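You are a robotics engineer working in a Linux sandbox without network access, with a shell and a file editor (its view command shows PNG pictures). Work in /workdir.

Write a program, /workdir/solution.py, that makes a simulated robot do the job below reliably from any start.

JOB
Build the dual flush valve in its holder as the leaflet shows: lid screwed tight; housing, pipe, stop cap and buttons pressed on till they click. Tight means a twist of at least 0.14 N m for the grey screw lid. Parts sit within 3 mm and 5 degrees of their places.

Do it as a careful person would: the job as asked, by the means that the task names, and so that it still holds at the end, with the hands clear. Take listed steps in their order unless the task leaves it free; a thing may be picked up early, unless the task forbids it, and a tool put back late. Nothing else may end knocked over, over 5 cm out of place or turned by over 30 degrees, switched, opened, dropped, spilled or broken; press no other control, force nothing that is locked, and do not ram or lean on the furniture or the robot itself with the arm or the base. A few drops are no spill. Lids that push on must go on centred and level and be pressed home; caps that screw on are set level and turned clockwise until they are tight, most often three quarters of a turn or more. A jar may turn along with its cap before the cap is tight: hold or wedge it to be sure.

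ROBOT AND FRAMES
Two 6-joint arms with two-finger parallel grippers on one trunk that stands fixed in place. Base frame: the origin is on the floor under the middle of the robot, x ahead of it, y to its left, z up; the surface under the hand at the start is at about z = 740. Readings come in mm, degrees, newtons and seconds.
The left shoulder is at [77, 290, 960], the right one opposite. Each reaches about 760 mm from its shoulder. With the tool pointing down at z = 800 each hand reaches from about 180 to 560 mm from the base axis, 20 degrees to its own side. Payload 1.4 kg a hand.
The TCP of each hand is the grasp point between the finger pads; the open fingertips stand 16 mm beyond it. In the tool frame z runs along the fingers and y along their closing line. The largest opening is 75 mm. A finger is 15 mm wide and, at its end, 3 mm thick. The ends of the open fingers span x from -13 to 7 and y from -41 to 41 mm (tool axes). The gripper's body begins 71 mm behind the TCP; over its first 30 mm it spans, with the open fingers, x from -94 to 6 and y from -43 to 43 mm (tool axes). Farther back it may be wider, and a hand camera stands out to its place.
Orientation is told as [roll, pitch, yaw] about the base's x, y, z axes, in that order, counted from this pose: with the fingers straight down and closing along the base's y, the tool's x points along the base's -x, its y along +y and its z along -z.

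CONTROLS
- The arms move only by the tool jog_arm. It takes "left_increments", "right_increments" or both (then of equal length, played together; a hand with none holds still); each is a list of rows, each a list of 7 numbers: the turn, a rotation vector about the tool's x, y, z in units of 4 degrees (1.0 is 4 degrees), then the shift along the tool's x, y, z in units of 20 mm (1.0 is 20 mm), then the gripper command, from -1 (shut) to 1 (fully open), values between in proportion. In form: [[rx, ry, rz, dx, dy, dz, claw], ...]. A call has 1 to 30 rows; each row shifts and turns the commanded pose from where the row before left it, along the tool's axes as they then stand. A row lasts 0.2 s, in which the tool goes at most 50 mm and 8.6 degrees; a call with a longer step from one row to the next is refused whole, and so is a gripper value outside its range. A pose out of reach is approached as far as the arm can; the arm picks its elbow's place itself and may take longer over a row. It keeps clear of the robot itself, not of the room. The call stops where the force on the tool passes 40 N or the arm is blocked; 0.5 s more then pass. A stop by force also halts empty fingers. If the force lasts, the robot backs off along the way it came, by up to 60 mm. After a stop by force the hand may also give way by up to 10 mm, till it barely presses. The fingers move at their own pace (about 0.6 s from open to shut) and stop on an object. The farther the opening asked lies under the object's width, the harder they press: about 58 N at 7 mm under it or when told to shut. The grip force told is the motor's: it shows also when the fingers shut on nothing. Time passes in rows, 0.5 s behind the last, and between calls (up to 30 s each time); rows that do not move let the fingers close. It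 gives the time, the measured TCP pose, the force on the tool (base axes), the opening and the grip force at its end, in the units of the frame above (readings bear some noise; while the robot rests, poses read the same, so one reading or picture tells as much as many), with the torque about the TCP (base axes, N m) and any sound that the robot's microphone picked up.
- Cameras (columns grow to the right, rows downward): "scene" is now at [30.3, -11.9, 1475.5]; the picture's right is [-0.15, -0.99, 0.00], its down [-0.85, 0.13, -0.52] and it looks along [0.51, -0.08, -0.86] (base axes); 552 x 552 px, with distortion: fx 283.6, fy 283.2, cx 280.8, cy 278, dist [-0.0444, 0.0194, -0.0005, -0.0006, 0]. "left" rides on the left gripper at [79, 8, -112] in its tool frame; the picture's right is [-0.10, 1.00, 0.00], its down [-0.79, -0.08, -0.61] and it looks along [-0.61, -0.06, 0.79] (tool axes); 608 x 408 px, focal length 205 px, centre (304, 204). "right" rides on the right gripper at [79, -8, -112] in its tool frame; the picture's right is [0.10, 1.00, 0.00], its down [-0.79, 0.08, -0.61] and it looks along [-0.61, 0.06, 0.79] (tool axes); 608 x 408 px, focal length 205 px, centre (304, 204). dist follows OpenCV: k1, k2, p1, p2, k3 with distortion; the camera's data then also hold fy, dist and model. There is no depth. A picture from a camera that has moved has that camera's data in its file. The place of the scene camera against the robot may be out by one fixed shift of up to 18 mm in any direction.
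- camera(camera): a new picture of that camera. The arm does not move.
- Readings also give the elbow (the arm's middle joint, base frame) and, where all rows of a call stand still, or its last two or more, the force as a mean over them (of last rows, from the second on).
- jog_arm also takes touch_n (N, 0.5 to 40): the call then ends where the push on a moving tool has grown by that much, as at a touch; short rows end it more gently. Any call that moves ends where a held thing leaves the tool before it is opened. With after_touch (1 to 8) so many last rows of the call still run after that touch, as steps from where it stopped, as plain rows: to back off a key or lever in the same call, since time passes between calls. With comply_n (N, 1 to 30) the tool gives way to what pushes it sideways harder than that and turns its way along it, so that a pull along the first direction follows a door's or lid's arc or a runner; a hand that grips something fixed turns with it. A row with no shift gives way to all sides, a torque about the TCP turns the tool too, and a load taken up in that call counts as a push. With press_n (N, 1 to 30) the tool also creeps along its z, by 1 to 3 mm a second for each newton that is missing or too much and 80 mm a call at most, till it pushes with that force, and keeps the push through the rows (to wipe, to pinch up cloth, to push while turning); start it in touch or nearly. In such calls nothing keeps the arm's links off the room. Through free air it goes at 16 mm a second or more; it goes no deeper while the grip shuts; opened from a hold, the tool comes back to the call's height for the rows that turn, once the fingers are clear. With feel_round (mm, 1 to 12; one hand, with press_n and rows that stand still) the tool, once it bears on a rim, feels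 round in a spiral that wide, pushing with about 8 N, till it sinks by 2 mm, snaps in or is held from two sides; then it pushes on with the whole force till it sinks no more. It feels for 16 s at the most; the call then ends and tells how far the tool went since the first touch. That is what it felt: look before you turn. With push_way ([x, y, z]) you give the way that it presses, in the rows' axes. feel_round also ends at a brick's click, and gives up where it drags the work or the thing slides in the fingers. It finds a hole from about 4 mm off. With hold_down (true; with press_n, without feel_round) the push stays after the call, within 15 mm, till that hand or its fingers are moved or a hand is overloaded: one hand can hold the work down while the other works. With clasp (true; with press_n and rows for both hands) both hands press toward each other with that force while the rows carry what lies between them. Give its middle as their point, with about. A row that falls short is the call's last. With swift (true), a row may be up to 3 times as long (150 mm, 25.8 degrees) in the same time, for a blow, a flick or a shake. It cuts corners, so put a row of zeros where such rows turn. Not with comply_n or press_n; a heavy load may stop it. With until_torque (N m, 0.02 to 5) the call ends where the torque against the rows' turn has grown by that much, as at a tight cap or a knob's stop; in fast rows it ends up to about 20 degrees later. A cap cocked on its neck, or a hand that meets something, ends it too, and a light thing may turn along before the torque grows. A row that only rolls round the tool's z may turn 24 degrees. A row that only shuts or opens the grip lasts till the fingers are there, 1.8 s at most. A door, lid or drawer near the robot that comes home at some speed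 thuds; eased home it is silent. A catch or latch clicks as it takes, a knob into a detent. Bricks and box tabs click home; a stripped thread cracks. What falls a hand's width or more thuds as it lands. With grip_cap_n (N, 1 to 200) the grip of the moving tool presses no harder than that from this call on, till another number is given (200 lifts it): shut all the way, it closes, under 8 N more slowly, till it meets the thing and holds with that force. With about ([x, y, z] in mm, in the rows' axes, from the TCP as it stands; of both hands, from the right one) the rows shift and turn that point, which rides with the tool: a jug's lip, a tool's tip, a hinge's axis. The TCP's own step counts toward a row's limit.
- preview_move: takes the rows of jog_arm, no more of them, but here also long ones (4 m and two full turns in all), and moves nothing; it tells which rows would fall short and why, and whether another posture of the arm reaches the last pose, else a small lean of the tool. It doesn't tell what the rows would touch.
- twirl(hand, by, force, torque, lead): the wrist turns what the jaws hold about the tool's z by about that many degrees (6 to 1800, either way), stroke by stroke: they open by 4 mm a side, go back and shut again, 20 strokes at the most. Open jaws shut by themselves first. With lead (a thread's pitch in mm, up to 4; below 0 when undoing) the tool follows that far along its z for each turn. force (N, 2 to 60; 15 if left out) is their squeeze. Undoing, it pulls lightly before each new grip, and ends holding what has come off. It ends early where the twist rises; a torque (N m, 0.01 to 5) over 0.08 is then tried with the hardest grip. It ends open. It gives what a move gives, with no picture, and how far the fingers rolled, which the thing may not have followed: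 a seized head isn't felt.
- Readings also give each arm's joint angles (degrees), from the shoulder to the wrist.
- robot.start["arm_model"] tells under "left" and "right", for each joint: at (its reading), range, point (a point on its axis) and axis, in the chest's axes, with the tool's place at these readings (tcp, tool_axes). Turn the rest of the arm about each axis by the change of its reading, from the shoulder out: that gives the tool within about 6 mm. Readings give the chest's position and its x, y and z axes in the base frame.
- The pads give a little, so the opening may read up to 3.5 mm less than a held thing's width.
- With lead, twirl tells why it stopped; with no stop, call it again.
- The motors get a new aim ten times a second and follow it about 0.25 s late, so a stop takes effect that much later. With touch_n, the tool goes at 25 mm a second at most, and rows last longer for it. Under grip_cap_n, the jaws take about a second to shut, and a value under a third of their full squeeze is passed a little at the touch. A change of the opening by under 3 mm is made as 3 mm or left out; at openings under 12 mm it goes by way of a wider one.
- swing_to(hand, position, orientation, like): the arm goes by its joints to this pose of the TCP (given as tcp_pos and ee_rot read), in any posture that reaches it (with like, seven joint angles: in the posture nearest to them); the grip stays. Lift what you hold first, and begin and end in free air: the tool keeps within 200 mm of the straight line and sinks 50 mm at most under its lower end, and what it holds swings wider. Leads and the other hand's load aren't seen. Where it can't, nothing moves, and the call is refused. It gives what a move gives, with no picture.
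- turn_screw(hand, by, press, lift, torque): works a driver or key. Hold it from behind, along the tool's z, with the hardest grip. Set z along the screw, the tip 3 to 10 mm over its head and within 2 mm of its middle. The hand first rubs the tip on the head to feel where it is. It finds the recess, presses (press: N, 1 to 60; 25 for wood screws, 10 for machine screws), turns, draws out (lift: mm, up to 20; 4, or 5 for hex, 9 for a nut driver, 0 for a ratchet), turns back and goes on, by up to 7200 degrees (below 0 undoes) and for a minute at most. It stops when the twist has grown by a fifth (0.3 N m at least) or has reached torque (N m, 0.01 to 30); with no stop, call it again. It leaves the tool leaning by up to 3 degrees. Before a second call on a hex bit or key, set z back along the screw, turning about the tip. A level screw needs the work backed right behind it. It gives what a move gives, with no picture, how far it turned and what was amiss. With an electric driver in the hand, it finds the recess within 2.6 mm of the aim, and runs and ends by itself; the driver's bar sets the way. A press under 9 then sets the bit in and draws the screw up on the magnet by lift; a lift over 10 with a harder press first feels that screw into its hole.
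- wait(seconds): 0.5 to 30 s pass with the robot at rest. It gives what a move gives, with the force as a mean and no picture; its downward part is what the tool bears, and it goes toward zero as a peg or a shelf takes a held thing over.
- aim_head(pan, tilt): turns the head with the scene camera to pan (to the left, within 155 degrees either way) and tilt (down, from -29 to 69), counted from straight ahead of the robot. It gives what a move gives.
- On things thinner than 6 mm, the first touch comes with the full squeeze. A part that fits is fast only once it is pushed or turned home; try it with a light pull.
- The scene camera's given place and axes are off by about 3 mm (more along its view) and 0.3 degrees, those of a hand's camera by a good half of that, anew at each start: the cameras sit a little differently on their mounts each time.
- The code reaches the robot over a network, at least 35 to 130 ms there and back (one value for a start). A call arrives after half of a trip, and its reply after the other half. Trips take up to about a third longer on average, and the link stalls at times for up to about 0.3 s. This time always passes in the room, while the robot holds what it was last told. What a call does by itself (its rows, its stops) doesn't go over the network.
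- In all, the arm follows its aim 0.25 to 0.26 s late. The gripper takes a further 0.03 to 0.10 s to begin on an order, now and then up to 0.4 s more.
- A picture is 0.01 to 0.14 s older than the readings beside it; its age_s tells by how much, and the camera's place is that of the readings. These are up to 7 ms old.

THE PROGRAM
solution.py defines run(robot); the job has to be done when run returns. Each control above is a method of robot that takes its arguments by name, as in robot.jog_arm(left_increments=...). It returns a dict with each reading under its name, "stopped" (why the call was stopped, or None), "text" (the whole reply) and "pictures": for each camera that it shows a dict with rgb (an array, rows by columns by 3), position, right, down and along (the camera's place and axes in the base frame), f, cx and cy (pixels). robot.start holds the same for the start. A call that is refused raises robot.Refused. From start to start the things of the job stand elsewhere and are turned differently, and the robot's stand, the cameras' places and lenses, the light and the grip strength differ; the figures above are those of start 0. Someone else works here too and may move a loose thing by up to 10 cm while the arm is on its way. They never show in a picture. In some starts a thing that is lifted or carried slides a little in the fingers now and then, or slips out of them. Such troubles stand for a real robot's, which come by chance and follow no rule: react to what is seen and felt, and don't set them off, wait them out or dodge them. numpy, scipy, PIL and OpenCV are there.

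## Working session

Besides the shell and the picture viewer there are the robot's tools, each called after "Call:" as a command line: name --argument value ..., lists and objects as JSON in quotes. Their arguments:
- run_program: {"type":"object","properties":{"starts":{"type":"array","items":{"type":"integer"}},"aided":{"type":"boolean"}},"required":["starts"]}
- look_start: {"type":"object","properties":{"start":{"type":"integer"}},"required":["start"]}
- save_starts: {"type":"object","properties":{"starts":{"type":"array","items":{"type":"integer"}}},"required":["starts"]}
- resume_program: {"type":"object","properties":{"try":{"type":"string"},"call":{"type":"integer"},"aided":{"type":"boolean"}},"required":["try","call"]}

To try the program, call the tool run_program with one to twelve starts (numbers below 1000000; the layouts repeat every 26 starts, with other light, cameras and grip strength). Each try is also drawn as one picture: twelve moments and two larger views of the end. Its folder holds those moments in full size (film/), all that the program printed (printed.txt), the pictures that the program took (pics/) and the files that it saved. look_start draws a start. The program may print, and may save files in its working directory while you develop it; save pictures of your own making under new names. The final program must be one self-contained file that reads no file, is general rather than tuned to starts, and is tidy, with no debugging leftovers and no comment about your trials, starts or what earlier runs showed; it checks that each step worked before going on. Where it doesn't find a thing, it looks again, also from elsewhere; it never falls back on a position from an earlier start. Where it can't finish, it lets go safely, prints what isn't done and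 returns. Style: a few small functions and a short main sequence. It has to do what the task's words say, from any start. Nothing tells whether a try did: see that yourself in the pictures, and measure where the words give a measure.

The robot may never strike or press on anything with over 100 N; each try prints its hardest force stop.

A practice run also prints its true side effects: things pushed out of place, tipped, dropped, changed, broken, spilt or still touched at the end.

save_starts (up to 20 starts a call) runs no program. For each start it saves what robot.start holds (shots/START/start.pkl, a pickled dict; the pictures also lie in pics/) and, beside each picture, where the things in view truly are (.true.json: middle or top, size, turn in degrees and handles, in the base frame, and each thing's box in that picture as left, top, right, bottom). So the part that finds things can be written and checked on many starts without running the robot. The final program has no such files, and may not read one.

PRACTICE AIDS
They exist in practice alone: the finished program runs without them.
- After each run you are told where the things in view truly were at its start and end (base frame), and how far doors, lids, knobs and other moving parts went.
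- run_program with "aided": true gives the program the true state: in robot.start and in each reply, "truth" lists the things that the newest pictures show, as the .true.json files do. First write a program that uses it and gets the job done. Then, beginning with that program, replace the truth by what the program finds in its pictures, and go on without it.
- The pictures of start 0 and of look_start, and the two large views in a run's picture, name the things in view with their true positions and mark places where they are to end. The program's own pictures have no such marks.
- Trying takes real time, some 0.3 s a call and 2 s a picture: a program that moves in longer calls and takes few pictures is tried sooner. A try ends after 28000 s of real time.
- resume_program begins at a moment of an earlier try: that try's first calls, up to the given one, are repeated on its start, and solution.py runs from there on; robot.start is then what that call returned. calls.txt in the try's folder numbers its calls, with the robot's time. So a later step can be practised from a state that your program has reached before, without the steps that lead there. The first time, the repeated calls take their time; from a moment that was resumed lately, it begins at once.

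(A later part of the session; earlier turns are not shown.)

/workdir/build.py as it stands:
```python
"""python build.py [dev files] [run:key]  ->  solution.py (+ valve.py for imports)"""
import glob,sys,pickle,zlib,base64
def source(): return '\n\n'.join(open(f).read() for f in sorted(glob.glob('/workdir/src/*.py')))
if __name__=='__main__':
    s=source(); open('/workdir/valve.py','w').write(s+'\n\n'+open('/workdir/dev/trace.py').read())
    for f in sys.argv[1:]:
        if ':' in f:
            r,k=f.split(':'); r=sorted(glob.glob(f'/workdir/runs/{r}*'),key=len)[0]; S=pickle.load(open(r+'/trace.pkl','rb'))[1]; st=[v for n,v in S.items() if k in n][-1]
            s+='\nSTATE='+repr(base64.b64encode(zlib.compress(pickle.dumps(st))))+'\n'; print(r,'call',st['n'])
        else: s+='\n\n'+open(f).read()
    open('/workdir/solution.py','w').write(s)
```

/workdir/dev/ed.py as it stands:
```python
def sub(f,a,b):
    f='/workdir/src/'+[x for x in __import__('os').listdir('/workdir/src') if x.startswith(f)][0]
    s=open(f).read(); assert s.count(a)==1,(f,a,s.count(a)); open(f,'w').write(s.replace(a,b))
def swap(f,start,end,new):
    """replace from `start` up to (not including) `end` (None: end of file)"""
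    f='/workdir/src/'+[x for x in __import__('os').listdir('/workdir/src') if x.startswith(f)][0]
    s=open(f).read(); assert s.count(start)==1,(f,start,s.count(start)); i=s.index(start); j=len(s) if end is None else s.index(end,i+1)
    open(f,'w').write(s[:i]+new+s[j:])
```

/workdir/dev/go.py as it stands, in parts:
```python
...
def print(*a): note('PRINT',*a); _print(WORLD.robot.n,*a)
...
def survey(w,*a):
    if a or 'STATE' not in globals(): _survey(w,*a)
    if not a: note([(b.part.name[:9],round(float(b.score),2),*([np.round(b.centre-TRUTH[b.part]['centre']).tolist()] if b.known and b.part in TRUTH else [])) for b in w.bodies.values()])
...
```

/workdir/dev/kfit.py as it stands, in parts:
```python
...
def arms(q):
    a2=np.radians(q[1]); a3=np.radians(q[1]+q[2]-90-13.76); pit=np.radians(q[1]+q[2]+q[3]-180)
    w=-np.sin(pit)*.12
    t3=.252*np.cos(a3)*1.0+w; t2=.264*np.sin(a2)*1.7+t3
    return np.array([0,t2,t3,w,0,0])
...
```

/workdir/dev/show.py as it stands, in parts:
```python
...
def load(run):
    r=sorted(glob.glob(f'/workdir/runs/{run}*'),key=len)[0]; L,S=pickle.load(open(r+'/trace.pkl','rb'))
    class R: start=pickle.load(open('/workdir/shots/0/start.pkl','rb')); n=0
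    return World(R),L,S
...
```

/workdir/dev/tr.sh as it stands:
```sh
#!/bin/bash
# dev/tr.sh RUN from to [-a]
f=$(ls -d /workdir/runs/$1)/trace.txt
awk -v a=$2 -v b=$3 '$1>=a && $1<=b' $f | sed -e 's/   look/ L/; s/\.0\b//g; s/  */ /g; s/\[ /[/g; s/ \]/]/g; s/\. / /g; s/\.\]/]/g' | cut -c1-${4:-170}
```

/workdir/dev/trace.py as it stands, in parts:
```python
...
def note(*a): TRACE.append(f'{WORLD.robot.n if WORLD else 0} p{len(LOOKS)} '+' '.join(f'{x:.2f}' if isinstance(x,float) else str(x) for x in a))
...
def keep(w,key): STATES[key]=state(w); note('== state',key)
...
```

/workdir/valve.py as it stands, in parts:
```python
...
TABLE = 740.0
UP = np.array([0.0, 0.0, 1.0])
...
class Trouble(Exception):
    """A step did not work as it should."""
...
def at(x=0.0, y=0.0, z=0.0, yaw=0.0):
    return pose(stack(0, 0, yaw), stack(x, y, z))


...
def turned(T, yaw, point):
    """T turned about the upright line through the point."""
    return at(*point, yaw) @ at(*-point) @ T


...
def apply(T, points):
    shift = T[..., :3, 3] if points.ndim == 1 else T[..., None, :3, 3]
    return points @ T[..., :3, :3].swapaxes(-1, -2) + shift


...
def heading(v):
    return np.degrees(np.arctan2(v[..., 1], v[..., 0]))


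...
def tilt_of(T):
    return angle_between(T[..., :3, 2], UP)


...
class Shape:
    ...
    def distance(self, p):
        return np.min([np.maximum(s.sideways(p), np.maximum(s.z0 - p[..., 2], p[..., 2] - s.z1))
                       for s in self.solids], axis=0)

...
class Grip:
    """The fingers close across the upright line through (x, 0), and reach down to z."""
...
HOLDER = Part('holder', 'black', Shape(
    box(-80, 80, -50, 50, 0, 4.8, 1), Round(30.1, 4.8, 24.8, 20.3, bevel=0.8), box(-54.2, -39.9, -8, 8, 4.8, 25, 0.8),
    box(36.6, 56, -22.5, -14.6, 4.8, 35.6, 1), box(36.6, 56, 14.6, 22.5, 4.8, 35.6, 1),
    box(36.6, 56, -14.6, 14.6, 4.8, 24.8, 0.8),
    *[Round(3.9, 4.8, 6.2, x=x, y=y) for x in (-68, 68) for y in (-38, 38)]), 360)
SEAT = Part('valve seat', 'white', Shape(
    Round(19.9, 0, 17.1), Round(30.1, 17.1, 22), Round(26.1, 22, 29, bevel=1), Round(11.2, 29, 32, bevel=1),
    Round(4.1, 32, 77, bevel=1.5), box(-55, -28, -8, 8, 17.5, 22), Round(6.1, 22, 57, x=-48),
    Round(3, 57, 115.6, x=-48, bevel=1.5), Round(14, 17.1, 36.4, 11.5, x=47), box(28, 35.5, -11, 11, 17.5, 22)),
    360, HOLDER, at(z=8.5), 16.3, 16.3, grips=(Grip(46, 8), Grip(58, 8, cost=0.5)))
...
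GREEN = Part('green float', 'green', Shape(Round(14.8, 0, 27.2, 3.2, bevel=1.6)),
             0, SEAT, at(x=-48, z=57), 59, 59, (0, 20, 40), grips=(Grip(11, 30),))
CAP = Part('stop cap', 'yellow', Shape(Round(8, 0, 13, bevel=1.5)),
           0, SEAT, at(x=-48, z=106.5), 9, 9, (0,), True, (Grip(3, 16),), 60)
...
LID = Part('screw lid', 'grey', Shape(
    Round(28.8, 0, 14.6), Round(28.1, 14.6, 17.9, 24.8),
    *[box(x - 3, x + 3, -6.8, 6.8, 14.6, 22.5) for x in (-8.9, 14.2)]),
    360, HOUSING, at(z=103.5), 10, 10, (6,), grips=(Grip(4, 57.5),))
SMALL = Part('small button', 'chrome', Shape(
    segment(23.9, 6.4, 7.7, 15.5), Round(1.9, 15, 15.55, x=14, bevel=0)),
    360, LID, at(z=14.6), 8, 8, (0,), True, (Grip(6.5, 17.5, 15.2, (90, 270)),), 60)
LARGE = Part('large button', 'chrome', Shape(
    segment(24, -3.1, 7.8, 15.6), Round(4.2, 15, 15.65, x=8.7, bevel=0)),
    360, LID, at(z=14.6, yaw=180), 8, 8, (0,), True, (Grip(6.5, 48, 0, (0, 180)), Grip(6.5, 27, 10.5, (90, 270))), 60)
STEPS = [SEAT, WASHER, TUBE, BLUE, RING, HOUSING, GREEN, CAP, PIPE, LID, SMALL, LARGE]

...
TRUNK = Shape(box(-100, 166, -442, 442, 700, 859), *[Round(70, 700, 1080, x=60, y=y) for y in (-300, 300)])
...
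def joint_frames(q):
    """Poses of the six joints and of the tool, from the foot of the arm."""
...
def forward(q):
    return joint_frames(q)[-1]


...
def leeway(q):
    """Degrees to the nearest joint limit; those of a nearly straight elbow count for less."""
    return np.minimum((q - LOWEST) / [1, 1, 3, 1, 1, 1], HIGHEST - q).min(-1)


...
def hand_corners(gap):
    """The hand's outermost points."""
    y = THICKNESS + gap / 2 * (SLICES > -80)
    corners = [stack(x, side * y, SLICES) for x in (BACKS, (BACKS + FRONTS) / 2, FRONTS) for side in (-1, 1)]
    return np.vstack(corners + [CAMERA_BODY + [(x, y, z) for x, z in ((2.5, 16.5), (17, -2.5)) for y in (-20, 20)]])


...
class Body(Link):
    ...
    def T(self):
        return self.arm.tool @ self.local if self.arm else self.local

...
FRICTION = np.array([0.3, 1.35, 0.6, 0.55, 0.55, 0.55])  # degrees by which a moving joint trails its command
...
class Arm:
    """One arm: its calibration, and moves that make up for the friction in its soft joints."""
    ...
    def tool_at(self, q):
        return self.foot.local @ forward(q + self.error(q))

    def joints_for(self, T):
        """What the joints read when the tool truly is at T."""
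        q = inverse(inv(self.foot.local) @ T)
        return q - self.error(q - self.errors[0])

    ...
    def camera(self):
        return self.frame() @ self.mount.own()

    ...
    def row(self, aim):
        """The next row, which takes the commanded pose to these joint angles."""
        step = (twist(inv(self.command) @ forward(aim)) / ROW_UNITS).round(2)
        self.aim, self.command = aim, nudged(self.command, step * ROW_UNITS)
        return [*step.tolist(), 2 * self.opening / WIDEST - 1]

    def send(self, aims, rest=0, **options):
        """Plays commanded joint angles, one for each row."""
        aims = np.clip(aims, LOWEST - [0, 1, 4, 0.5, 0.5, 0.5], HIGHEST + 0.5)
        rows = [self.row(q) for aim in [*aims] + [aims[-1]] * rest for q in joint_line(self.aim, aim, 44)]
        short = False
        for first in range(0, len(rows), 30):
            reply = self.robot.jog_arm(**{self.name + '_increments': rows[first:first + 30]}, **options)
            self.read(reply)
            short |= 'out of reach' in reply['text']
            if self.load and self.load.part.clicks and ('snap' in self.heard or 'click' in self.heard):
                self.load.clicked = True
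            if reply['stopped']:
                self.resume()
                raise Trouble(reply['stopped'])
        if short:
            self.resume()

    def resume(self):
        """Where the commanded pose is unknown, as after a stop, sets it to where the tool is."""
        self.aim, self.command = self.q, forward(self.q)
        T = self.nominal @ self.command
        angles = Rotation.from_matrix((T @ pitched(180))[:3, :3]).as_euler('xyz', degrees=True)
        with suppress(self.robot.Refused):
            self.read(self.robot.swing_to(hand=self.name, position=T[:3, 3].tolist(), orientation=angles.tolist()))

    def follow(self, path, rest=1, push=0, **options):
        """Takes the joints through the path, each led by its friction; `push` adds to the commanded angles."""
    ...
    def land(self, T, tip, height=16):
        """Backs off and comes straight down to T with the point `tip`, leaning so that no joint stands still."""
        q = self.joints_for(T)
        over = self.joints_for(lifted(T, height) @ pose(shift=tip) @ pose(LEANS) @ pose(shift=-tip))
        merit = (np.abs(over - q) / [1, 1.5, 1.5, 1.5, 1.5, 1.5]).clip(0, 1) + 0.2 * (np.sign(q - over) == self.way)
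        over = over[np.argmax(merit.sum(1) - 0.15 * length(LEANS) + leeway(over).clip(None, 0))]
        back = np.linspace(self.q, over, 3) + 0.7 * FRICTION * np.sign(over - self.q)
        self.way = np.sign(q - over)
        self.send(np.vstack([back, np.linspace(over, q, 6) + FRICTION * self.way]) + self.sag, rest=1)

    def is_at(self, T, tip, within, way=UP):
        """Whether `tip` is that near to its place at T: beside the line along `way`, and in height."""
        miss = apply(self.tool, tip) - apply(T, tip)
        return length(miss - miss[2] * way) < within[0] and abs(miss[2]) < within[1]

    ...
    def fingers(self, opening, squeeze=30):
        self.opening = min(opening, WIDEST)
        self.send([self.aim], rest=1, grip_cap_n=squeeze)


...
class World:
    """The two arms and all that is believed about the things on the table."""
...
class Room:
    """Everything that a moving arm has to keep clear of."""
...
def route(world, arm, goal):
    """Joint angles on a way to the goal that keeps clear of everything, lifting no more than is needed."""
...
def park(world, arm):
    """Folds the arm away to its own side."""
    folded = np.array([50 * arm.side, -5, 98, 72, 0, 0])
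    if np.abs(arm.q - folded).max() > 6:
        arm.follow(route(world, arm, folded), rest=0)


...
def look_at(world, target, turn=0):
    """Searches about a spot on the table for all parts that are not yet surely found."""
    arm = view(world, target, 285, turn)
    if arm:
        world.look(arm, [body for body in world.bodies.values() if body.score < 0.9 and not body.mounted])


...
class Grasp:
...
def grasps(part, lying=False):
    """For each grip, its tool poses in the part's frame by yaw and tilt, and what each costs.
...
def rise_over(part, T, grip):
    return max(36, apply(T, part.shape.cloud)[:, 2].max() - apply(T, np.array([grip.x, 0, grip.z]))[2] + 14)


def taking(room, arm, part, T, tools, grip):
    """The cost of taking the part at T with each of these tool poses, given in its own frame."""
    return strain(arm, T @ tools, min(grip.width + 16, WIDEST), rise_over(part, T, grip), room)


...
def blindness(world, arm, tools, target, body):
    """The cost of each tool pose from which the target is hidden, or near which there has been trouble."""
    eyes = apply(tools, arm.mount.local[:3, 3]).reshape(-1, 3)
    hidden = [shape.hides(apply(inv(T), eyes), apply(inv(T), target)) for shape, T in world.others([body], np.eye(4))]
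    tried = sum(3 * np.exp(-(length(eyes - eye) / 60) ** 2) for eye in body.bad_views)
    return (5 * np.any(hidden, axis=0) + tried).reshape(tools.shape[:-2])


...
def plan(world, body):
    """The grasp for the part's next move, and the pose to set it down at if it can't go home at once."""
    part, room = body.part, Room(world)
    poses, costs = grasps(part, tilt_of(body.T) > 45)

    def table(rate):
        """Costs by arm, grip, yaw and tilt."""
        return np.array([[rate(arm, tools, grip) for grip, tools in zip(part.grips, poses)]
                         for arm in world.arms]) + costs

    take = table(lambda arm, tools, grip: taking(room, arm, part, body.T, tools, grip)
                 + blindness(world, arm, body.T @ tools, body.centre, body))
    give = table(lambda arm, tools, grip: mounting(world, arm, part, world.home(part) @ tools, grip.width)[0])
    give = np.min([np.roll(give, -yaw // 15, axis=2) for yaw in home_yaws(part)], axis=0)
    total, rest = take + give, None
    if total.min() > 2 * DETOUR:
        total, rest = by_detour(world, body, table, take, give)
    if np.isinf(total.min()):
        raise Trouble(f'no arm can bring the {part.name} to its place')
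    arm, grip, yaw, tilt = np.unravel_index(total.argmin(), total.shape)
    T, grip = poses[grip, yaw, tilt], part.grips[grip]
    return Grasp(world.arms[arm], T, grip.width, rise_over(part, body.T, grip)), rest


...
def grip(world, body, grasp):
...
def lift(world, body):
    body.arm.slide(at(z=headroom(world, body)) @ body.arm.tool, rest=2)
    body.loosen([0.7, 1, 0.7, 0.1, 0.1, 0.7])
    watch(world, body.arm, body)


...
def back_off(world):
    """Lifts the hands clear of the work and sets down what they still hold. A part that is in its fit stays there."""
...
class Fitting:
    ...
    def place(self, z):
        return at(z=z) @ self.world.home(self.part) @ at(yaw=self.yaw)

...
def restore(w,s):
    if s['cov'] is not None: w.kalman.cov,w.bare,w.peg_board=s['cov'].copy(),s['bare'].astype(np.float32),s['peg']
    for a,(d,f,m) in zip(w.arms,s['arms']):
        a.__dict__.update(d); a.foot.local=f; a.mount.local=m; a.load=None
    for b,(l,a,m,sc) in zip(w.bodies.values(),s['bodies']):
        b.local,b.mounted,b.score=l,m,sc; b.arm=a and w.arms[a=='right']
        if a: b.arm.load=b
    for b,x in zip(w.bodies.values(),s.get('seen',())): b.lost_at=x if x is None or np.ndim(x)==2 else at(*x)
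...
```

```bash
cd /workdir && dev/tr.sh 034_start73 596 665 150 | grep -v -E " (slide|settle) "; echo; dev/tr.sh 034_start69 284 306 | grep -v "out of reach"; grep -c "out of reach" runs/034_*/trace.txt
```

```text
596 p148 shut 0 -> 47.50
598 p149 L large button 0.77 base None gap 48 err [-1.7 -7.4 4.9] true [639, 73, 779] 0 -180.00
600 p150 L large button 0.90 base None gap 48 err [-5.2 -4.1 4.1] true [356, -116, 781] 1 -179.00
605 p150 plan large button right tilt 7 [0 0 13.3] False
609 p151 L large button 0.84 base 0.68 gap 64 err [-5.3 -4 4] true [363, -116, 748] 0 -179.00
612 p152 L large button 0.75 base 0.99 gap 64 err [-5.2 -3.8 4] true [363, -116, 748] 0 -179.00
614 p153 L large button 0.90 base None gap 64 err [-5.2 -3.9 4] true [363, -116, 748] 0 -179.00
615 p153 shut 0 -> 47.50
617 p154 L large button 0.70 base 0.66 gap 48 err [-5.9 -4.5 4.2] true [363, -115, 784] 0 -179.00
619 p155 L large button 0.74 base 0.65 gap 48 off [-1.5 0.2 29.7] err [-7.1 -5.7 3.3] true [496, -190, 927] 0 -90.00
622 p156 L large button 0.84 base 0.65 gap 48 off [0.2 -0.2 16.6] err [-7.4 -6 4.1] true [498, -190, 913] 1 -90.00
629 p157 L large button 0.82 base 0.61 gap 48 off [-0.1 0.3 11.1] err [-6.8 -5.6 3.7] true [497, -190, 908] 1 -90.00
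636 p158 L large button 0.82 base 0.62 gap 48 off [0.7 0.3 11.8] err [-6.9 -5.6 3.5] true [498, -190, 909] 2 -90.00
637 p158 dip [0.6 0.2 10.7]
639 p159 L large button 0.88 base 0.62 gap 48 off [0.6 0.3 11.3] err [-7.2 -5.7 3] true [498, -190, 909] 2 -90.00
646 p160 L large button 0.81 base 0.58 gap 48 off [1.2 -0.4 10.9] err [-7.7 -3.2 1.5] true [499, -193, 910] 2 -89.00
650 p161 L large button 0.80 base 0.56 gap 48 off [-0 0.4 10.4] err [-7.8 -3.5 1] true [498, -192, 910] 2 -89.00
651 p161 dip [-0.8 0.6 6]
653 p162 L large button 0.71 base 0.52 gap 48 off [-0.6 0.6 6.4] err [-7.5 -2.5 0.1] true [497, -193, 907] 3 -89.00
654 p162 wiggle [-0.4 -3.2 6.2]
655 p163 L large button 0.93 base 0.56 gap 48 off [-0.3 -3.3 6.1] err [-7.9 -2.3 0.7] true [498, -197, 906] 2 -90.00
665 p164 L large button 0.75 base 0.61 gap 48 off [0.8 0.6 10.1] err [-8 -2.4 0.7] true [499, -193, 910] 2 -89.00

284 p78 L housing 0.64 base 0.91 gap 57 off [0.5 0.7 3.5] err [-1.3 -3.8 0.9] true [422, -68, 830] 1 136.00
285 p78 slide [0.8 0.5 3.6]
286 p78 said ['heard: snap']
287 p78 press [1.3 0.8 2.7] True
290 p79 L housing 0.71 base 0.86 gap 67 off [-1.6 1 1] err [-1.3 -3.8 0.4] true [422, -69, 828] 0 135.00
292 p80 L housing 0.69 base 0.79 gap 67 off [-1.7 1.2 1] err [-1.2 -3.8 0.3] true [422, -69, 828] 0 135.00
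292 p80 == state green float
292 p80 plan green float right tilt 7 [0 0 17.8] False
295 p81 L green float None base None gap 47 err [-0.2 -3 -0.4] true [196, -424, 754] 0 -113.00
299 p82 L green float None base None gap 47 err [-0.3 -3 -0.4] true [196, -424, 754] 0 -113.00
runs/034_start55/trace.txt:0
runs/034_start69/trace.txt:19
runs/034_start70/trace.txt:0
runs/034_start71/trace.txt:0
runs/034_start72/trace.txt:0
runs/034_start73/trace.txt:0
runs/034_start74/trace.txt:0
runs/034_start75/trace.txt:1
runs/034_start76/trace.txt:0
runs/034_start77/trace.txt:0
runs/034_start82/trace.txt:0
runs/034_start94/trace.txt:0
```

```bash
cd /workdir && python build.py && cat /tmp/z.py | head -30; python /tmp/z.py 034_start73 4 158 194 204
```

```text
import sys; sys.path.insert(0,'/workdir/dev'); sys.path.insert(0,'/workdir')
from show import *
w,L,S=load(sys.argv[1]); ids=[int(a) for a in sys.argv[3:]]; k=float(sys.argv[2])
sheet([draw(w,L[i-1],k,380,r,str(i)) for r in (True,False) for i in ids],len(ids))
```

View /workdir/v/a.png

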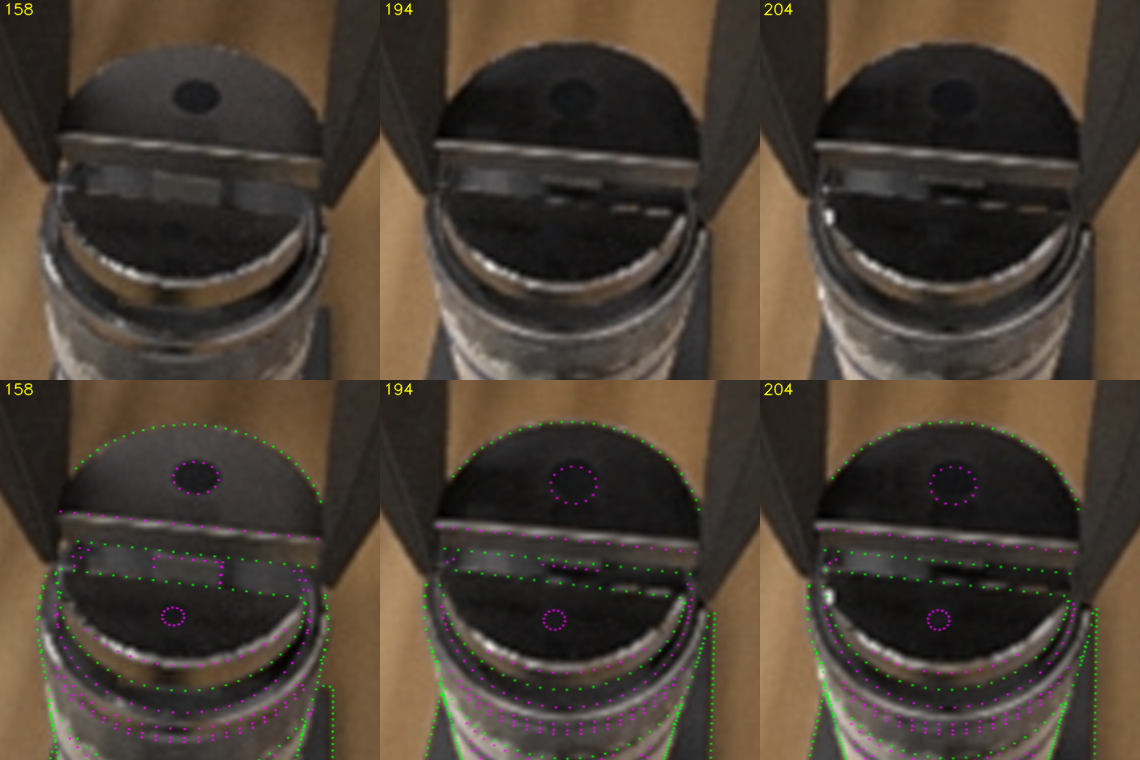

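```bash
cd /workdir && cat dev/show.py | head -40; cat > /tmp/k.py <<'E'
import sys; sys.path.insert(0,'/workdir/dev'); sys.path.insert(0,'/workdir')
from show import *
w,L,S=load('034_start69')
restore(w,S['green float'])
b=w.bodies[GREEN]; print(b.centre)
g,rest=plan(w,b); T=b.T@g.T; a=g.arm
print(T.round(2), a.joints_for(T), rest)
nom=a.nominal@forward(a.joints_for(T)); print(nom[:3,3])
c=apply(nom,hand_corners(75)); d=TRUNK.distance(c); i=np.argsort(d)[:6]; print(c[i],d[i])
for i in range(80,88):
    s=L[i]['state']['arms'][1][0]; q=s['q']; nom=a.nominal@forward(q); c=apply(nom,hand_corners(75)); d=TRUNK.distance(c); j=d.argmin(); print(i+1,q.round(),nom[:3,3].round(),c[j].round(),d[j].round(), 'aim',(a.nominal@forward(s['aim']))[:3,3].round(), [apply(a.nominal,f[:3,3]).round() for f in joint_frames(q)[2:6]])
E
python /tmp/k.py; grep -n "out of reach" runs/034_start75/trace.txt; grep -l "robot's body" runs/0*/trace.txt | xargs grep -c "robot's body"
```

```text
"""python dev/show.py RUN i j k ... [-z]: overlays of a traced try's looks -> v/a.png (-z: zoom on the handled part, -r: raw beside)"""
import sys,glob; sys.path.insert(0,'/workdir')
from valve import *
import valve
def load(run):
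    r=sorted(glob.glob(f'/workdir/runs/{run}*'),key=len)[0]; L,S=pickle.load(open(r+'/trace.pkl','rb'))
    class R: start=pickle.load(open('/workdir/shots/0/start.pkl','rb')); n=0
    return World(R),L,S
def shot_of(l): return {**l['shot'],'rgb':cv2.imdecode(l['jpg'],1)[...,::-1].copy()}
def draw(w,l,k=1.0,zoom=0,raw=False,label=''):
    restore(w,l['state']); a=w.arms[l['arm']=='right']; shot=shot_of(l); pic=Picture(shot,a); cam=a.tool@a.mount.local
    im=cv2.resize(shot['rgb'][...,::-1],None,fx=k,fy=k,interpolation=cv2.INTER_CUBIC)
    for b in [] if raw else w.known():
        e=pic.edges(b.shape,inv(cam)@b.T,w.others([b],cam))
        for u,o in zip(e.pixels,e.outer):
            if o or k>2: cv2.circle(im,tuple(int(x) for x in ((u+.5)*k-.5)*16),8,(0,255,0) if o else (255,0,255),-1,cv2.LINE_AA,4)
        s=l['scores'].get(b.part.name)
        if len(e.pixels) and not zoom: cv2.putText(im,b.part.name.replace('valve ','')[:5]+(' %.2f'%s if s is not None else ''),tuple(int(x*k) for x in e.pixels.max(0)),0,.4,(255,255,255),1,cv2.LINE_AA)
    if zoom:
        b=[b for b in w.known() if b.part.name==l['body']]
        c=pic.project(apply(inv(cam),b[0].T[:3,3])) if b else np.array([304,180])
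        im=cv2.getRectSubPix(im,(zoom,zoom),tuple(float(x) for x in np.clip(c,60,[548,348])*k))
    im=im[::-1,::-1].copy() if zoom else im
    cv2.putText(im,label,(3,14),0,.5,(0,255,255),1,cv2.LINE_AA); return im
def sheet(ims,n,f='/workdir/v/a.png'):
    ims=list(ims); ims+=[ims[0]*0]*(-len(ims)%n); cv2.imwrite(f,np.vstack([np.hstack(ims[i:i+n]) for i in range(0,len(ims),n)]))
if __name__=='__main__':
    w,L,S=load(sys.argv[1]); ids=[j for a in sys.argv[2:] if a[0]!='-' for j in (range(int(a.split('-')[0]),int(a.split('-')[-1])+1))]
    raws=(True,False) if '-r' in sys.argv else (True,) if '-R' in sys.argv else (False,)
    if '-z' in sys.argv: sheet([draw(w,L[i-1],2.6,400,r,str(i)) for i in ids for r in raws],min(4,len(ids)*len(raws)))
    else: sheet([draw(w,L[i-1],1 if len(ids)>2 else 1.5,0,r,str(i)) for i in ids for r in raws],min(3,len(ids)*len(raws)))
[ 195.8 -427.   753.6]
[[  -1.     0.3    0.1  192.7]
 [   0.3    1.    -0.  -426.1]
 [  -0.1   -0.    -1.   767.4]
 [   0.     0.     0.     1. ]] [-39.    7.9 151.8  15.1   2.6  22.6] None
[ 193.3 -420.   769. ]
[[  92.8 -412.2  863.8]
 [  88.3 -369.4  881.5]
 [ 104.  -373.8  864.1]
 [ 179.4 -457.5  752.3]
 [ 175.8 -458.6  768.1]
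 [ 173.8 -460.2  778. ]] [ 4.8  4.9  5.1 15.5 16.6 18.2]
81 [-39.  -2. 148.  27.   1.  23.] [ 195. -424.  809.] [  89. -371.  920.] 7.0 aim [ 196. -424.  808.] [array([  69., -308., 1224.]), array([ 214., -423., 1052.]), array([ 220., -428.,  979.]), array([ 220., -428.,  979.])]
82 [-39.   4. 151.  21.   2.  22.] [ 192. -420.  786.] [  88. -369.  899.] 4.0 aim [ 190. -418.  782.] [array([  89., -323., 1223.]), array([ 213., -424., 1029.]), array([ 219., -429.,  955.]), array([ 219., -429.,  955.])]
83 [-39.   7. 151.  20.   2.  22.] [ 183. -413.  776.] [  84. -364.  894.] -1.0 aim [ 183. -413.  776.] [array([ 100., -332., 1222.]), array([ 215., -424., 1018.]), array([ 217., -426.,  944.]), array([ 217., -426.,  944.])]
84 [-40.   9. 149.  23.   3.  22.] [ 177. -411.  775.] [  84. -365.  899.] -0.0 aim [ 177. -411.  775.] [array([ 107., -340., 1221.]), array([ 218., -434., 1015.]), array([ 217., -433.,  941.]), array([ 217., -433.,  941.])]
85 [-23.   6. 125.  62.  -3.  39.] [ 219. -405.  881.] [ 201. -368.  870.] 35.0 aim [ 220. -406.  887.] [array([ 106., -319., 1222.]), array([ 312., -406., 1107.]), array([ 297., -400., 1034.]), array([ 297., -400., 1034.])]
86 [-36.   6. 148.  28.   9.  64.] [ 200. -418.  786.] [ 163. -376.  840.] -3.0 aim [ 201. -419.  787.] [array([  98., -328., 1223.]), array([ 229., -425., 1030.]), array([ 227., -423.,  956.]), array([ 227., -423.,  956.])]
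87 [-34.   7. 147.  25.   6.  62.] [ 215. -427.  785.] [ 173. -382.  858.] 7.0 aim [ 212. -426.  782.] [array([ 102., -328., 1222.]), array([ 237., -418., 1029.]), array([ 239., -419.,  955.]), array([ 239., -419.,  955.])]
88 [-30.   9. 151.  18.   6.  59.] [ 213. -412.  768.] [ 117. -444.  862.] 3.0 aim [ 211. -411.  765.] [array([ 113., -331., 1221.]), array([ 235., -402., 1012.]), array([ 237., -404.,  938.]), array([ 237., -404.,  938.])]
231:559 p136    said ["left hand out of reach, approached as far as the arm can: row 1 (row 1: the arm can't take that pose from this posture; short by 0.0 mm and 4.0 degrees)"]
runs/022_start15/trace.txt:1
runs/024_start4/trace.txt:14
runs/026_start15/trace.txt:1
runs/028_start15/trace.txt:2
runs/034_start69/trace.txt:19
```

```bash
cd /workdir && python dev/show.py 034_start69 81 83 86 -r
```

```text
(no output)
```

View /workdir/v/a.png

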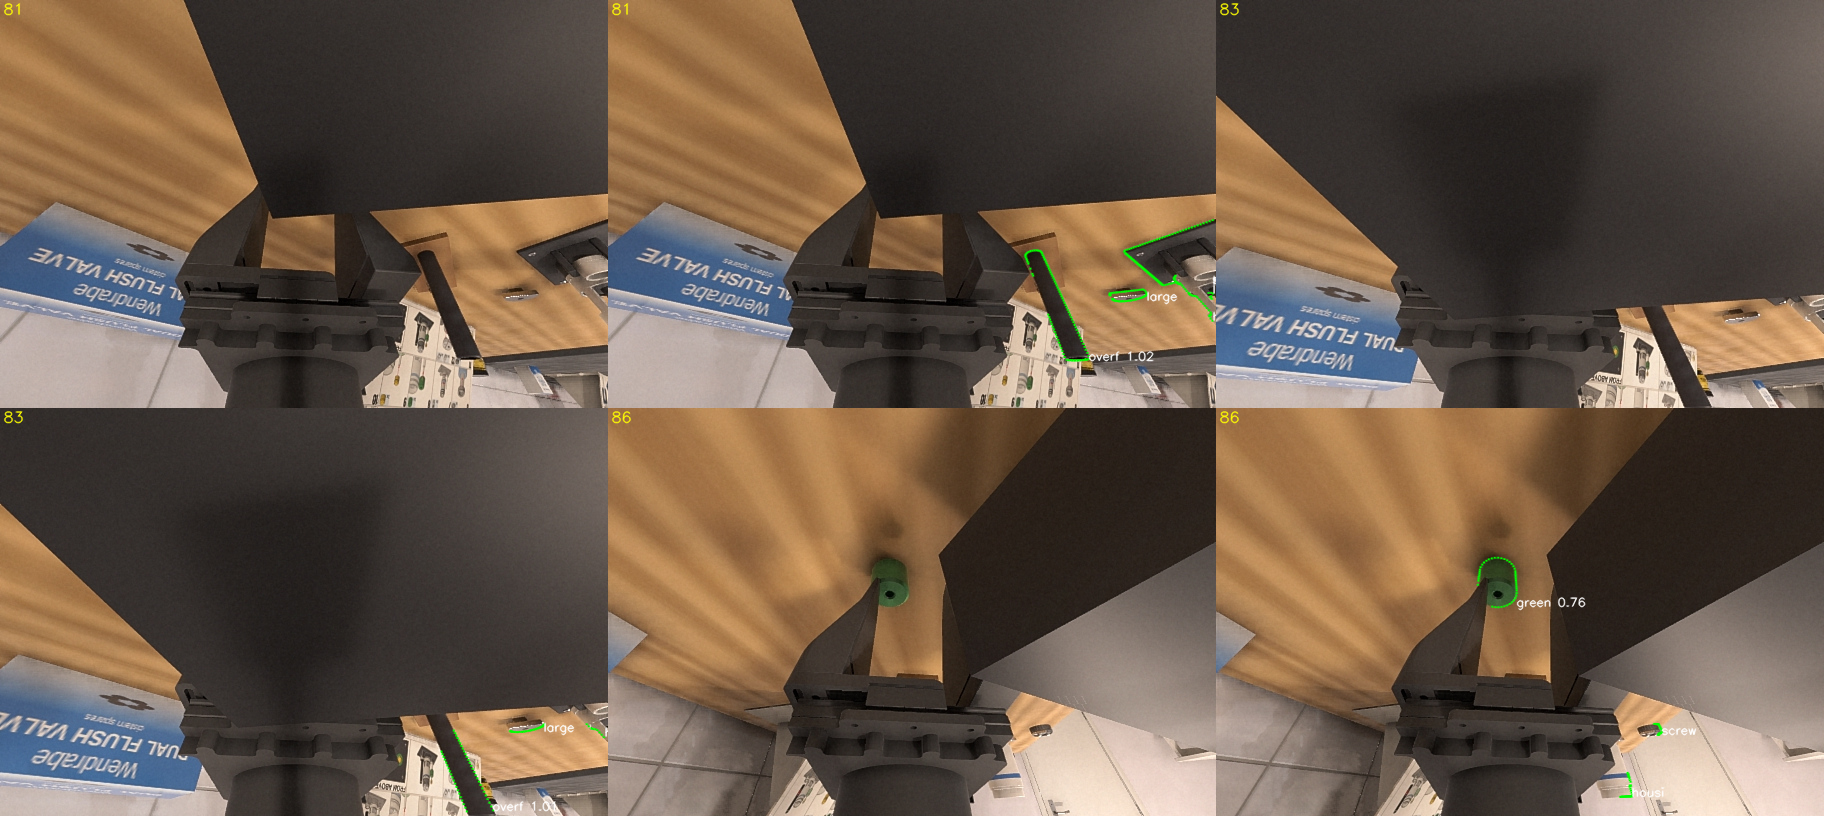

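```bash
cd /workdir && PYTHONPATH=dev python - <<'E'
from ed import *
sub('b',"(Grip(6.5, 48, 0, (0, 180)), Grip(6.5, 27, 10.5, (90, 270))), 60)","(Grip(6.5, 48, 2.5, (0, 180)), Grip(6.5, 27, 10.5, (90, 270))), 60)")
sub('b',"""    360, LID, at(z=14.6, yaw=180), 8, 8, (0,), True, (Grip(6.5, 48, 2.5, (0, 180)), Grip(6.5, 27, 10.5, (90, 270))), 60)""",
"""    360, LID, at(z=14.6, yaw=180), 8, 8, (0,), True,
    (Grip(6.5, 48, 2.5, (0, 180)), Grip(6.5, 27, 10.5, (90, 270))), 60)""")
sub('i',"+ blindness(world, arm, body.T @ tools, body.centre, body))","+ 2.5 * blindness(world, arm, body.T @ tools, body.centre, body))")
sub('e','''        """Plays commanded joint angles, one for each row."""''','''        """Plays commanded joint angles, one for each row. Returns whether a row was out of reach."""''')
sub('e','''        if short:
            self.resume()
''','''        if short:
            self.resume()
        return short
''')
sub('e','''        self.send(np.vstack([back, np.linspace(over, q, 6) + FRICTION * self.way]) + self.sag, rest=1)
''','''        short = self.send(np.vstack([back, np.linspace(over, q, 6) + FRICTION * self.way]) + self.sag, rest=1)
        if short and not self.is_at(T, tip, (8, 8)):
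            raise Trouble('the arm cannot get there')
''')
E
for f in runs/02[2-9]_*/trace.txt runs/03*/trace.txt; do grep -H -E "left the tool|slipped|thud" $f | grep -v -E "PRINT.*left the tool|TROUBLE" | while IFS= read -r l; do n=$(echo "$l" | sed 's/^[^:]*:\([0-9]*\) .*/\1/'); p=$(awk -v n=$n '$1<=n && /== state/ {s=$0} END{print s}' $f | sed 's/.*== state //'); echo "${f#runs/} $n [$p] $(echo $l | cut -d' ' -f3- | cut -c1-70)"; done; done; ls -d runs/02[2-9]_* runs/03* | wc -l
```

```text
022_start15/trace.txt 97 [seal washer] said ['stopped in row 4 (right hand): the held thing left the tool; th
024_start17/trace.txt 125 [lift tube] said ['stopped in row 5 (left hand): the held thing left the tool; the
024_start4/trace.txt 151 [seal washer] said ['stopped in row 5 (right hand): the held thing left the tool; th
024_start8/trace.txt 85 [seal washer] said ['heard: thud', 'stopped in row 6 (right hand): the held thing le
026_start15/trace.txt 69 [seal washer] said ['stopped in row 4 (right hand): the held thing left the tool; th
026_start15/trace.txt 102 [seal washer] said ['stopped in row 4 (right hand): the held thing left the tool; th
026_start15/trace.txt 637 [screw lid] said ['stopped in row 13 (right hand): the held thing left the tool; t
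026_start2/trace.txt 571 [screw lid] said ['stopped in row 15 (right hand): the held thing left the tool; t
026_start2/trace.txt 585 [screw lid] said ['stopped in row 15 (right hand): the held thing left the tool; t
026_start3/trace.txt 213 [seal washer] said ['stopped in row 6 (right hand): the held thing left the tool; th
026_start5/trace.txt 114 [seal washer] said ['heard: thud', 'stopped in row 15 (right hand): the held thing l
026_start6/trace.txt 88 [seal washer] said ['stopped in row 7 (right hand): the held thing left the tool; th
026_start7/trace.txt 511 [screw lid] said ['stopped in row 12 (right hand): the held thing left the tool; t
026_start7/trace.txt 528 [screw lid] said ['stopped in row 12 (right hand): the held thing left the tool; t
026_start7/trace.txt 553 [screw lid] said ['stopped in row 12 (right hand): the held thing left the tool; t
026_start7/trace.txt 568 [screw lid] said ['stopped in row 12 (right hand): the held thing left the tool; t
028_start10/trace.txt 152 [seal washer] said ['stopped in row 2 (right hand): the held thing left the tool; th
028_start15/trace.txt 251 [ring weight] said ['stopped in row 7 (right hand): the held thing left the tool; th
029_start65/trace.txt 97 [seal washer] said ['stopped in row 2 (right hand): the held thing left the tool; th
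029_start68/trace.txt 737 [large button] said ['heard: thud']
029_start68/trace.txt 852 [large button] PRINT Trying again: the large button has slipped from the fingers.
029_start68/trace.txt 857 [large button] said ['heard: thud']
034_start74/trace.txt 93 [seal washer] said ['stopped in row 2 (right hand): the held thing left the tool; th
034_start76/trace.txt 119 [seal washer] said ['stopped in row 2 (right hand): the held thing left the tool; th
034_start76/trace.txt 134 [seal washer] said ['stopped in row 4 (right hand): the held thing left the tool; th
57
```

```bash
cd /workdir && for r in 024_start17:125 024_start8:85 026_start5:114 028_start15:251; do d=${r%%:*}; n=${r##*:}; echo "== $d"; dev/tr.sh $d $((n-4)) $((n+14)) 140 | grep -v -E " (slide|settle|land) " | head -9; done; cat dev/until.py; cat build.py
```

```text
== 024_start17
121 p39 L lift tube 0.75 base None gap 36 err [-5 1.8 0.6] true [515, 57, 755] 96 -46.00
124 p40 L lift tube 0.75 base None gap 19 err [-6.1 2.3 0.7] true [514, 57, 783] 97 -46.00
125 p40 said ['stopped in row 5 (left hand): the held thing left the tool; the commanded pose is now the measured one']
126 p40 PRINT Trying again: stopped in row 5 (left hand): the held thing left the tool; the commanded pose is now the measured one.
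133 p42 L lift tube None base None gap 0 err [-5.2 2 -0.4] true [539, 90, 756] 97 -46.00
133 p42 plan lift tube left tilt 112 [0 0 51] [264.6 44.2]
135 p43 L lift tube 0.82 base None gap 36 err [-5.4 2.3 -0.4] true [539, 90, 756] 97 -46.00
138 p44 L lift tube 0.81 base None gap 36 err [-5.3 2.2 -0.4] true [539, 90, 756] 97 -46.00
== 024_start8
81 p30 L seal washer 0.91 base None gap 59 JUMP 5.78 err [-8.9 -4.1 0.4] true [575, -409, 758] 0 -94.00
84 p31 L seal washer None base None gap 41 err [-9.5 -3.7 -0.6] true [583, -409, 800] 1 -92.00
85 p31 said ['heard: thud', 'stopped in row 6 (right hand): the held thing left the tool; the commanded pose is now the measured one']
86 p31 PRINT Trying again: stopped in row 6 (right hand): the held thing left the tool; the commanded pose is now the measured one.
== 026_start5
110 p36 L seal washer 0.89 base None gap 59 err [-2.5 -4.1 0.9] true [498, -369, 758] 0 -92.00
113 p37 L seal washer None base None gap 41 err [-2.5 -4.5 0.7] true [498, -369, 792] 0 -92.00
114 p37 said ['heard: thud', 'stopped in row 15 (right hand): the held thing left the tool; the commanded pose is now the measured one']
115 p37 PRINT Trying again: stopped in row 15 (right hand): the held thing left the tool; the commanded pose is now the measured one.
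122 p38 plan seal washer right tilt 15 [0 0 8.3] False
124 p39 L seal washer 1.02 base 0.80 gap 59 err [-3 -3.5 0] true [577, -149, 742] 180 -146.00
128 p40 L seal washer 1.02 base 0.80 gap 59 err [-3 -3.5 0] true [577, -149, 742] 180 -146.00
== 028_start15
249 p66 L ring weight 0.76 base None gap 50 err [-16.4 8 0.5] true [312, -36, 744] 0 -104.00
251 p66 said ['stopped in row 7 (right hand): the held thing left the tool; the commanded pose is now the measured one']
252 p66 PRINT Trying again: stopped in row 7 (right hand): the held thing left the tool; the commanded pose is now the measured one.
259 p67 plan ring weight right tilt 0 [0 0 8] False
261 p68 L ring weight 0.80 base 0.81 gap 50 err [-17 7.9 0.4] true [316, -38, 744] 0 -103.00
264 p69 L ring weight 0.76 base 0.81 gap 50 err [-17 7.8 0.4] true [316, -38, 744] 0 -103.00
_do2=do_step
def do_step(w,body):
    if body.part.name==UNTIL: raise Trouble('enough')
    return _do2(w,body)
"""python build.py [dev files] [run:key]  ->  solution.py (+ valve.py for imports)"""
import glob,sys,pickle,zlib,base64
def source(): return '\n\n'.join(open(f).read() for f in sorted(glob.glob('/workdir/src/*.py')))
if __name__=='__main__':
    s=source(); open('/workdir/valve.py','w').write(s+'\n\n'+open('/workdir/dev/trace.py').read())
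    for f in sys.argv[1:]:
        if ':' in f:
            r,k=f.split(':'); r=sorted(glob.glob(f'/workdir/runs/{r}*'),key=len)[0]; S=pickle.load(open(r+'/trace.pkl','rb'))[1]; st=[v for n,v in S.items() if k in n][-1]
            s+='\nSTATE='+repr(base64.b64encode(zlib.compress(pickle.dumps(st))))+'\n'; print(r,'call',st['n'])
        else: s+='\n\n'+open(f).read()
    open('/workdir/solution.py','w').write(s)
```

```bash
cd /workdir && cat > dev/drop.py <<'E'
# lets a held part fall during a carry, as a slip-out would
RNG=None; FUSE=[99]
_row=Arm.row
def _r(arm,aim):
    FUSE[0]-=1
    if FUSE[0]==0: arm.opening=min(75,arm.gap+9)
    return _row(arm,aim)
Arm.row=_r; FUSE[0]=-1
def let_fall(w,body,goal):
    global RNG
    RNG=RNG or np.random.default_rng(int(abs(w.robot.start['left_tcp_pos'][0]*1000+w.robot.start['right_tcp_pos'][2]*10)))
    arm=body.arm
    for o in w.arms:
        if o is not arm: park(w,o)
    path=route(w,arm,goal); k=min(int(RNG.integers(2,11)),max(1,len(path)-2)); FUSE[0]=k
    T=arm.tool_at(path[k-1])@body.local
    try: arm.follow(path[:k+2],rest=0)
    except Trouble: pass
    FUSE[0]=-1; arm.fingers(min(75,arm.load_gap+9)); arm.resume(); arm.fingers(0); TRUTH.pop(body.part,None)
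    w.robot.camera(camera='scene'); t=TRUTH.get(body.part)
    note('DROP',body.part.name,'row',k,'from',apply(T,body.shape.middle),'low',apply(T,body.shape.cloud)[:,2].min()-TABLE,'tilt',tilt_of(T),'->',*((t['centre'],t['tilt'],t['yaw']) if t else ('unseen',)))
E
cat > dev/dropstat.py <<'E'
def best_take(world,body):
    part,room=body.part,Room(world); poses,costs=grasps(part,tilt_of(body.T)>45)
    take=np.array([[taking(room,arm,part,body.T,tools,g)+2.5*blindness(world,arm,body.T@tools,body.centre,body) for g,tools in zip(part.grips,poses)] for arm in world.arms])+costs
    if np.isinf(take.min()): raise Trouble('no take')
    a,g,y,t=np.unravel_index(take.argmin(),take.shape); T,g=poses[g,y,t],part.grips[g]
    return Grasp(world.arms[a],T,g.width,rise_over(part,body.T,g))
def home_z(p): return p.place[2,3]+(home_z(p.base) if p.base is not HOLDER else 0)
def _run(robot):
    w=World(robot); survey(w)
    for p in [LARGE,SMALL,LID,CAP,SEAT,LARGE,SMALL,LID,CAP,SEAT]:
        b=w.bodies[p]
        try:
            if not b.known or tilt_of(b.T)>12: continue
            keep(w,p.name); grip(w,b,best_take(w,b)); lift(w,b); a=b.arm
            to=w.bodies[HOLDER].T[:3,3]+UP*(home_z(p)+p.entry+22); now=b.T[:3,3]
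            for share in (1,.7,.4,0):
                d=(to-now)*[share,share,1]; yaw=heading(now+d-a.foot.local[:3,3])-heading(now-a.foot.local[:3,3]); q=a.joints_for(at(*d)@turned(a.tool,yaw,now))
                if leeway(q)>2: break
            let_fall(w,b,q); back_off(w)
            for turn in (0,60,-60):
                if not b.known: look_at(w,b.lost_at[:2,3],turn)
            t=TRUTH.get(p); note('AFTER',p.name,*(('belief',b.centre,tilt_of(b.T),float(b.score)) if b.known else ('not found',)),*(('true',t['centre'],t['tilt'],t['yaw']) if t else ()))
        except Trouble as e:
            note('PRINT',e)
            with suppress(Trouble): back_off(w)
E
python build.py dev/trace.py dev/go.py dev/drop.py dev/dropstat.py && python -c "import solution" && cat dev/go.py | head -3
```

```text
_run,_World,_do,_find,_survey,_print=run,World,do_step,find_holder,survey,print
def print(*a): note('PRINT',*a); _print(WORLD.robot.n,*a)
def do_step(w,body):
```

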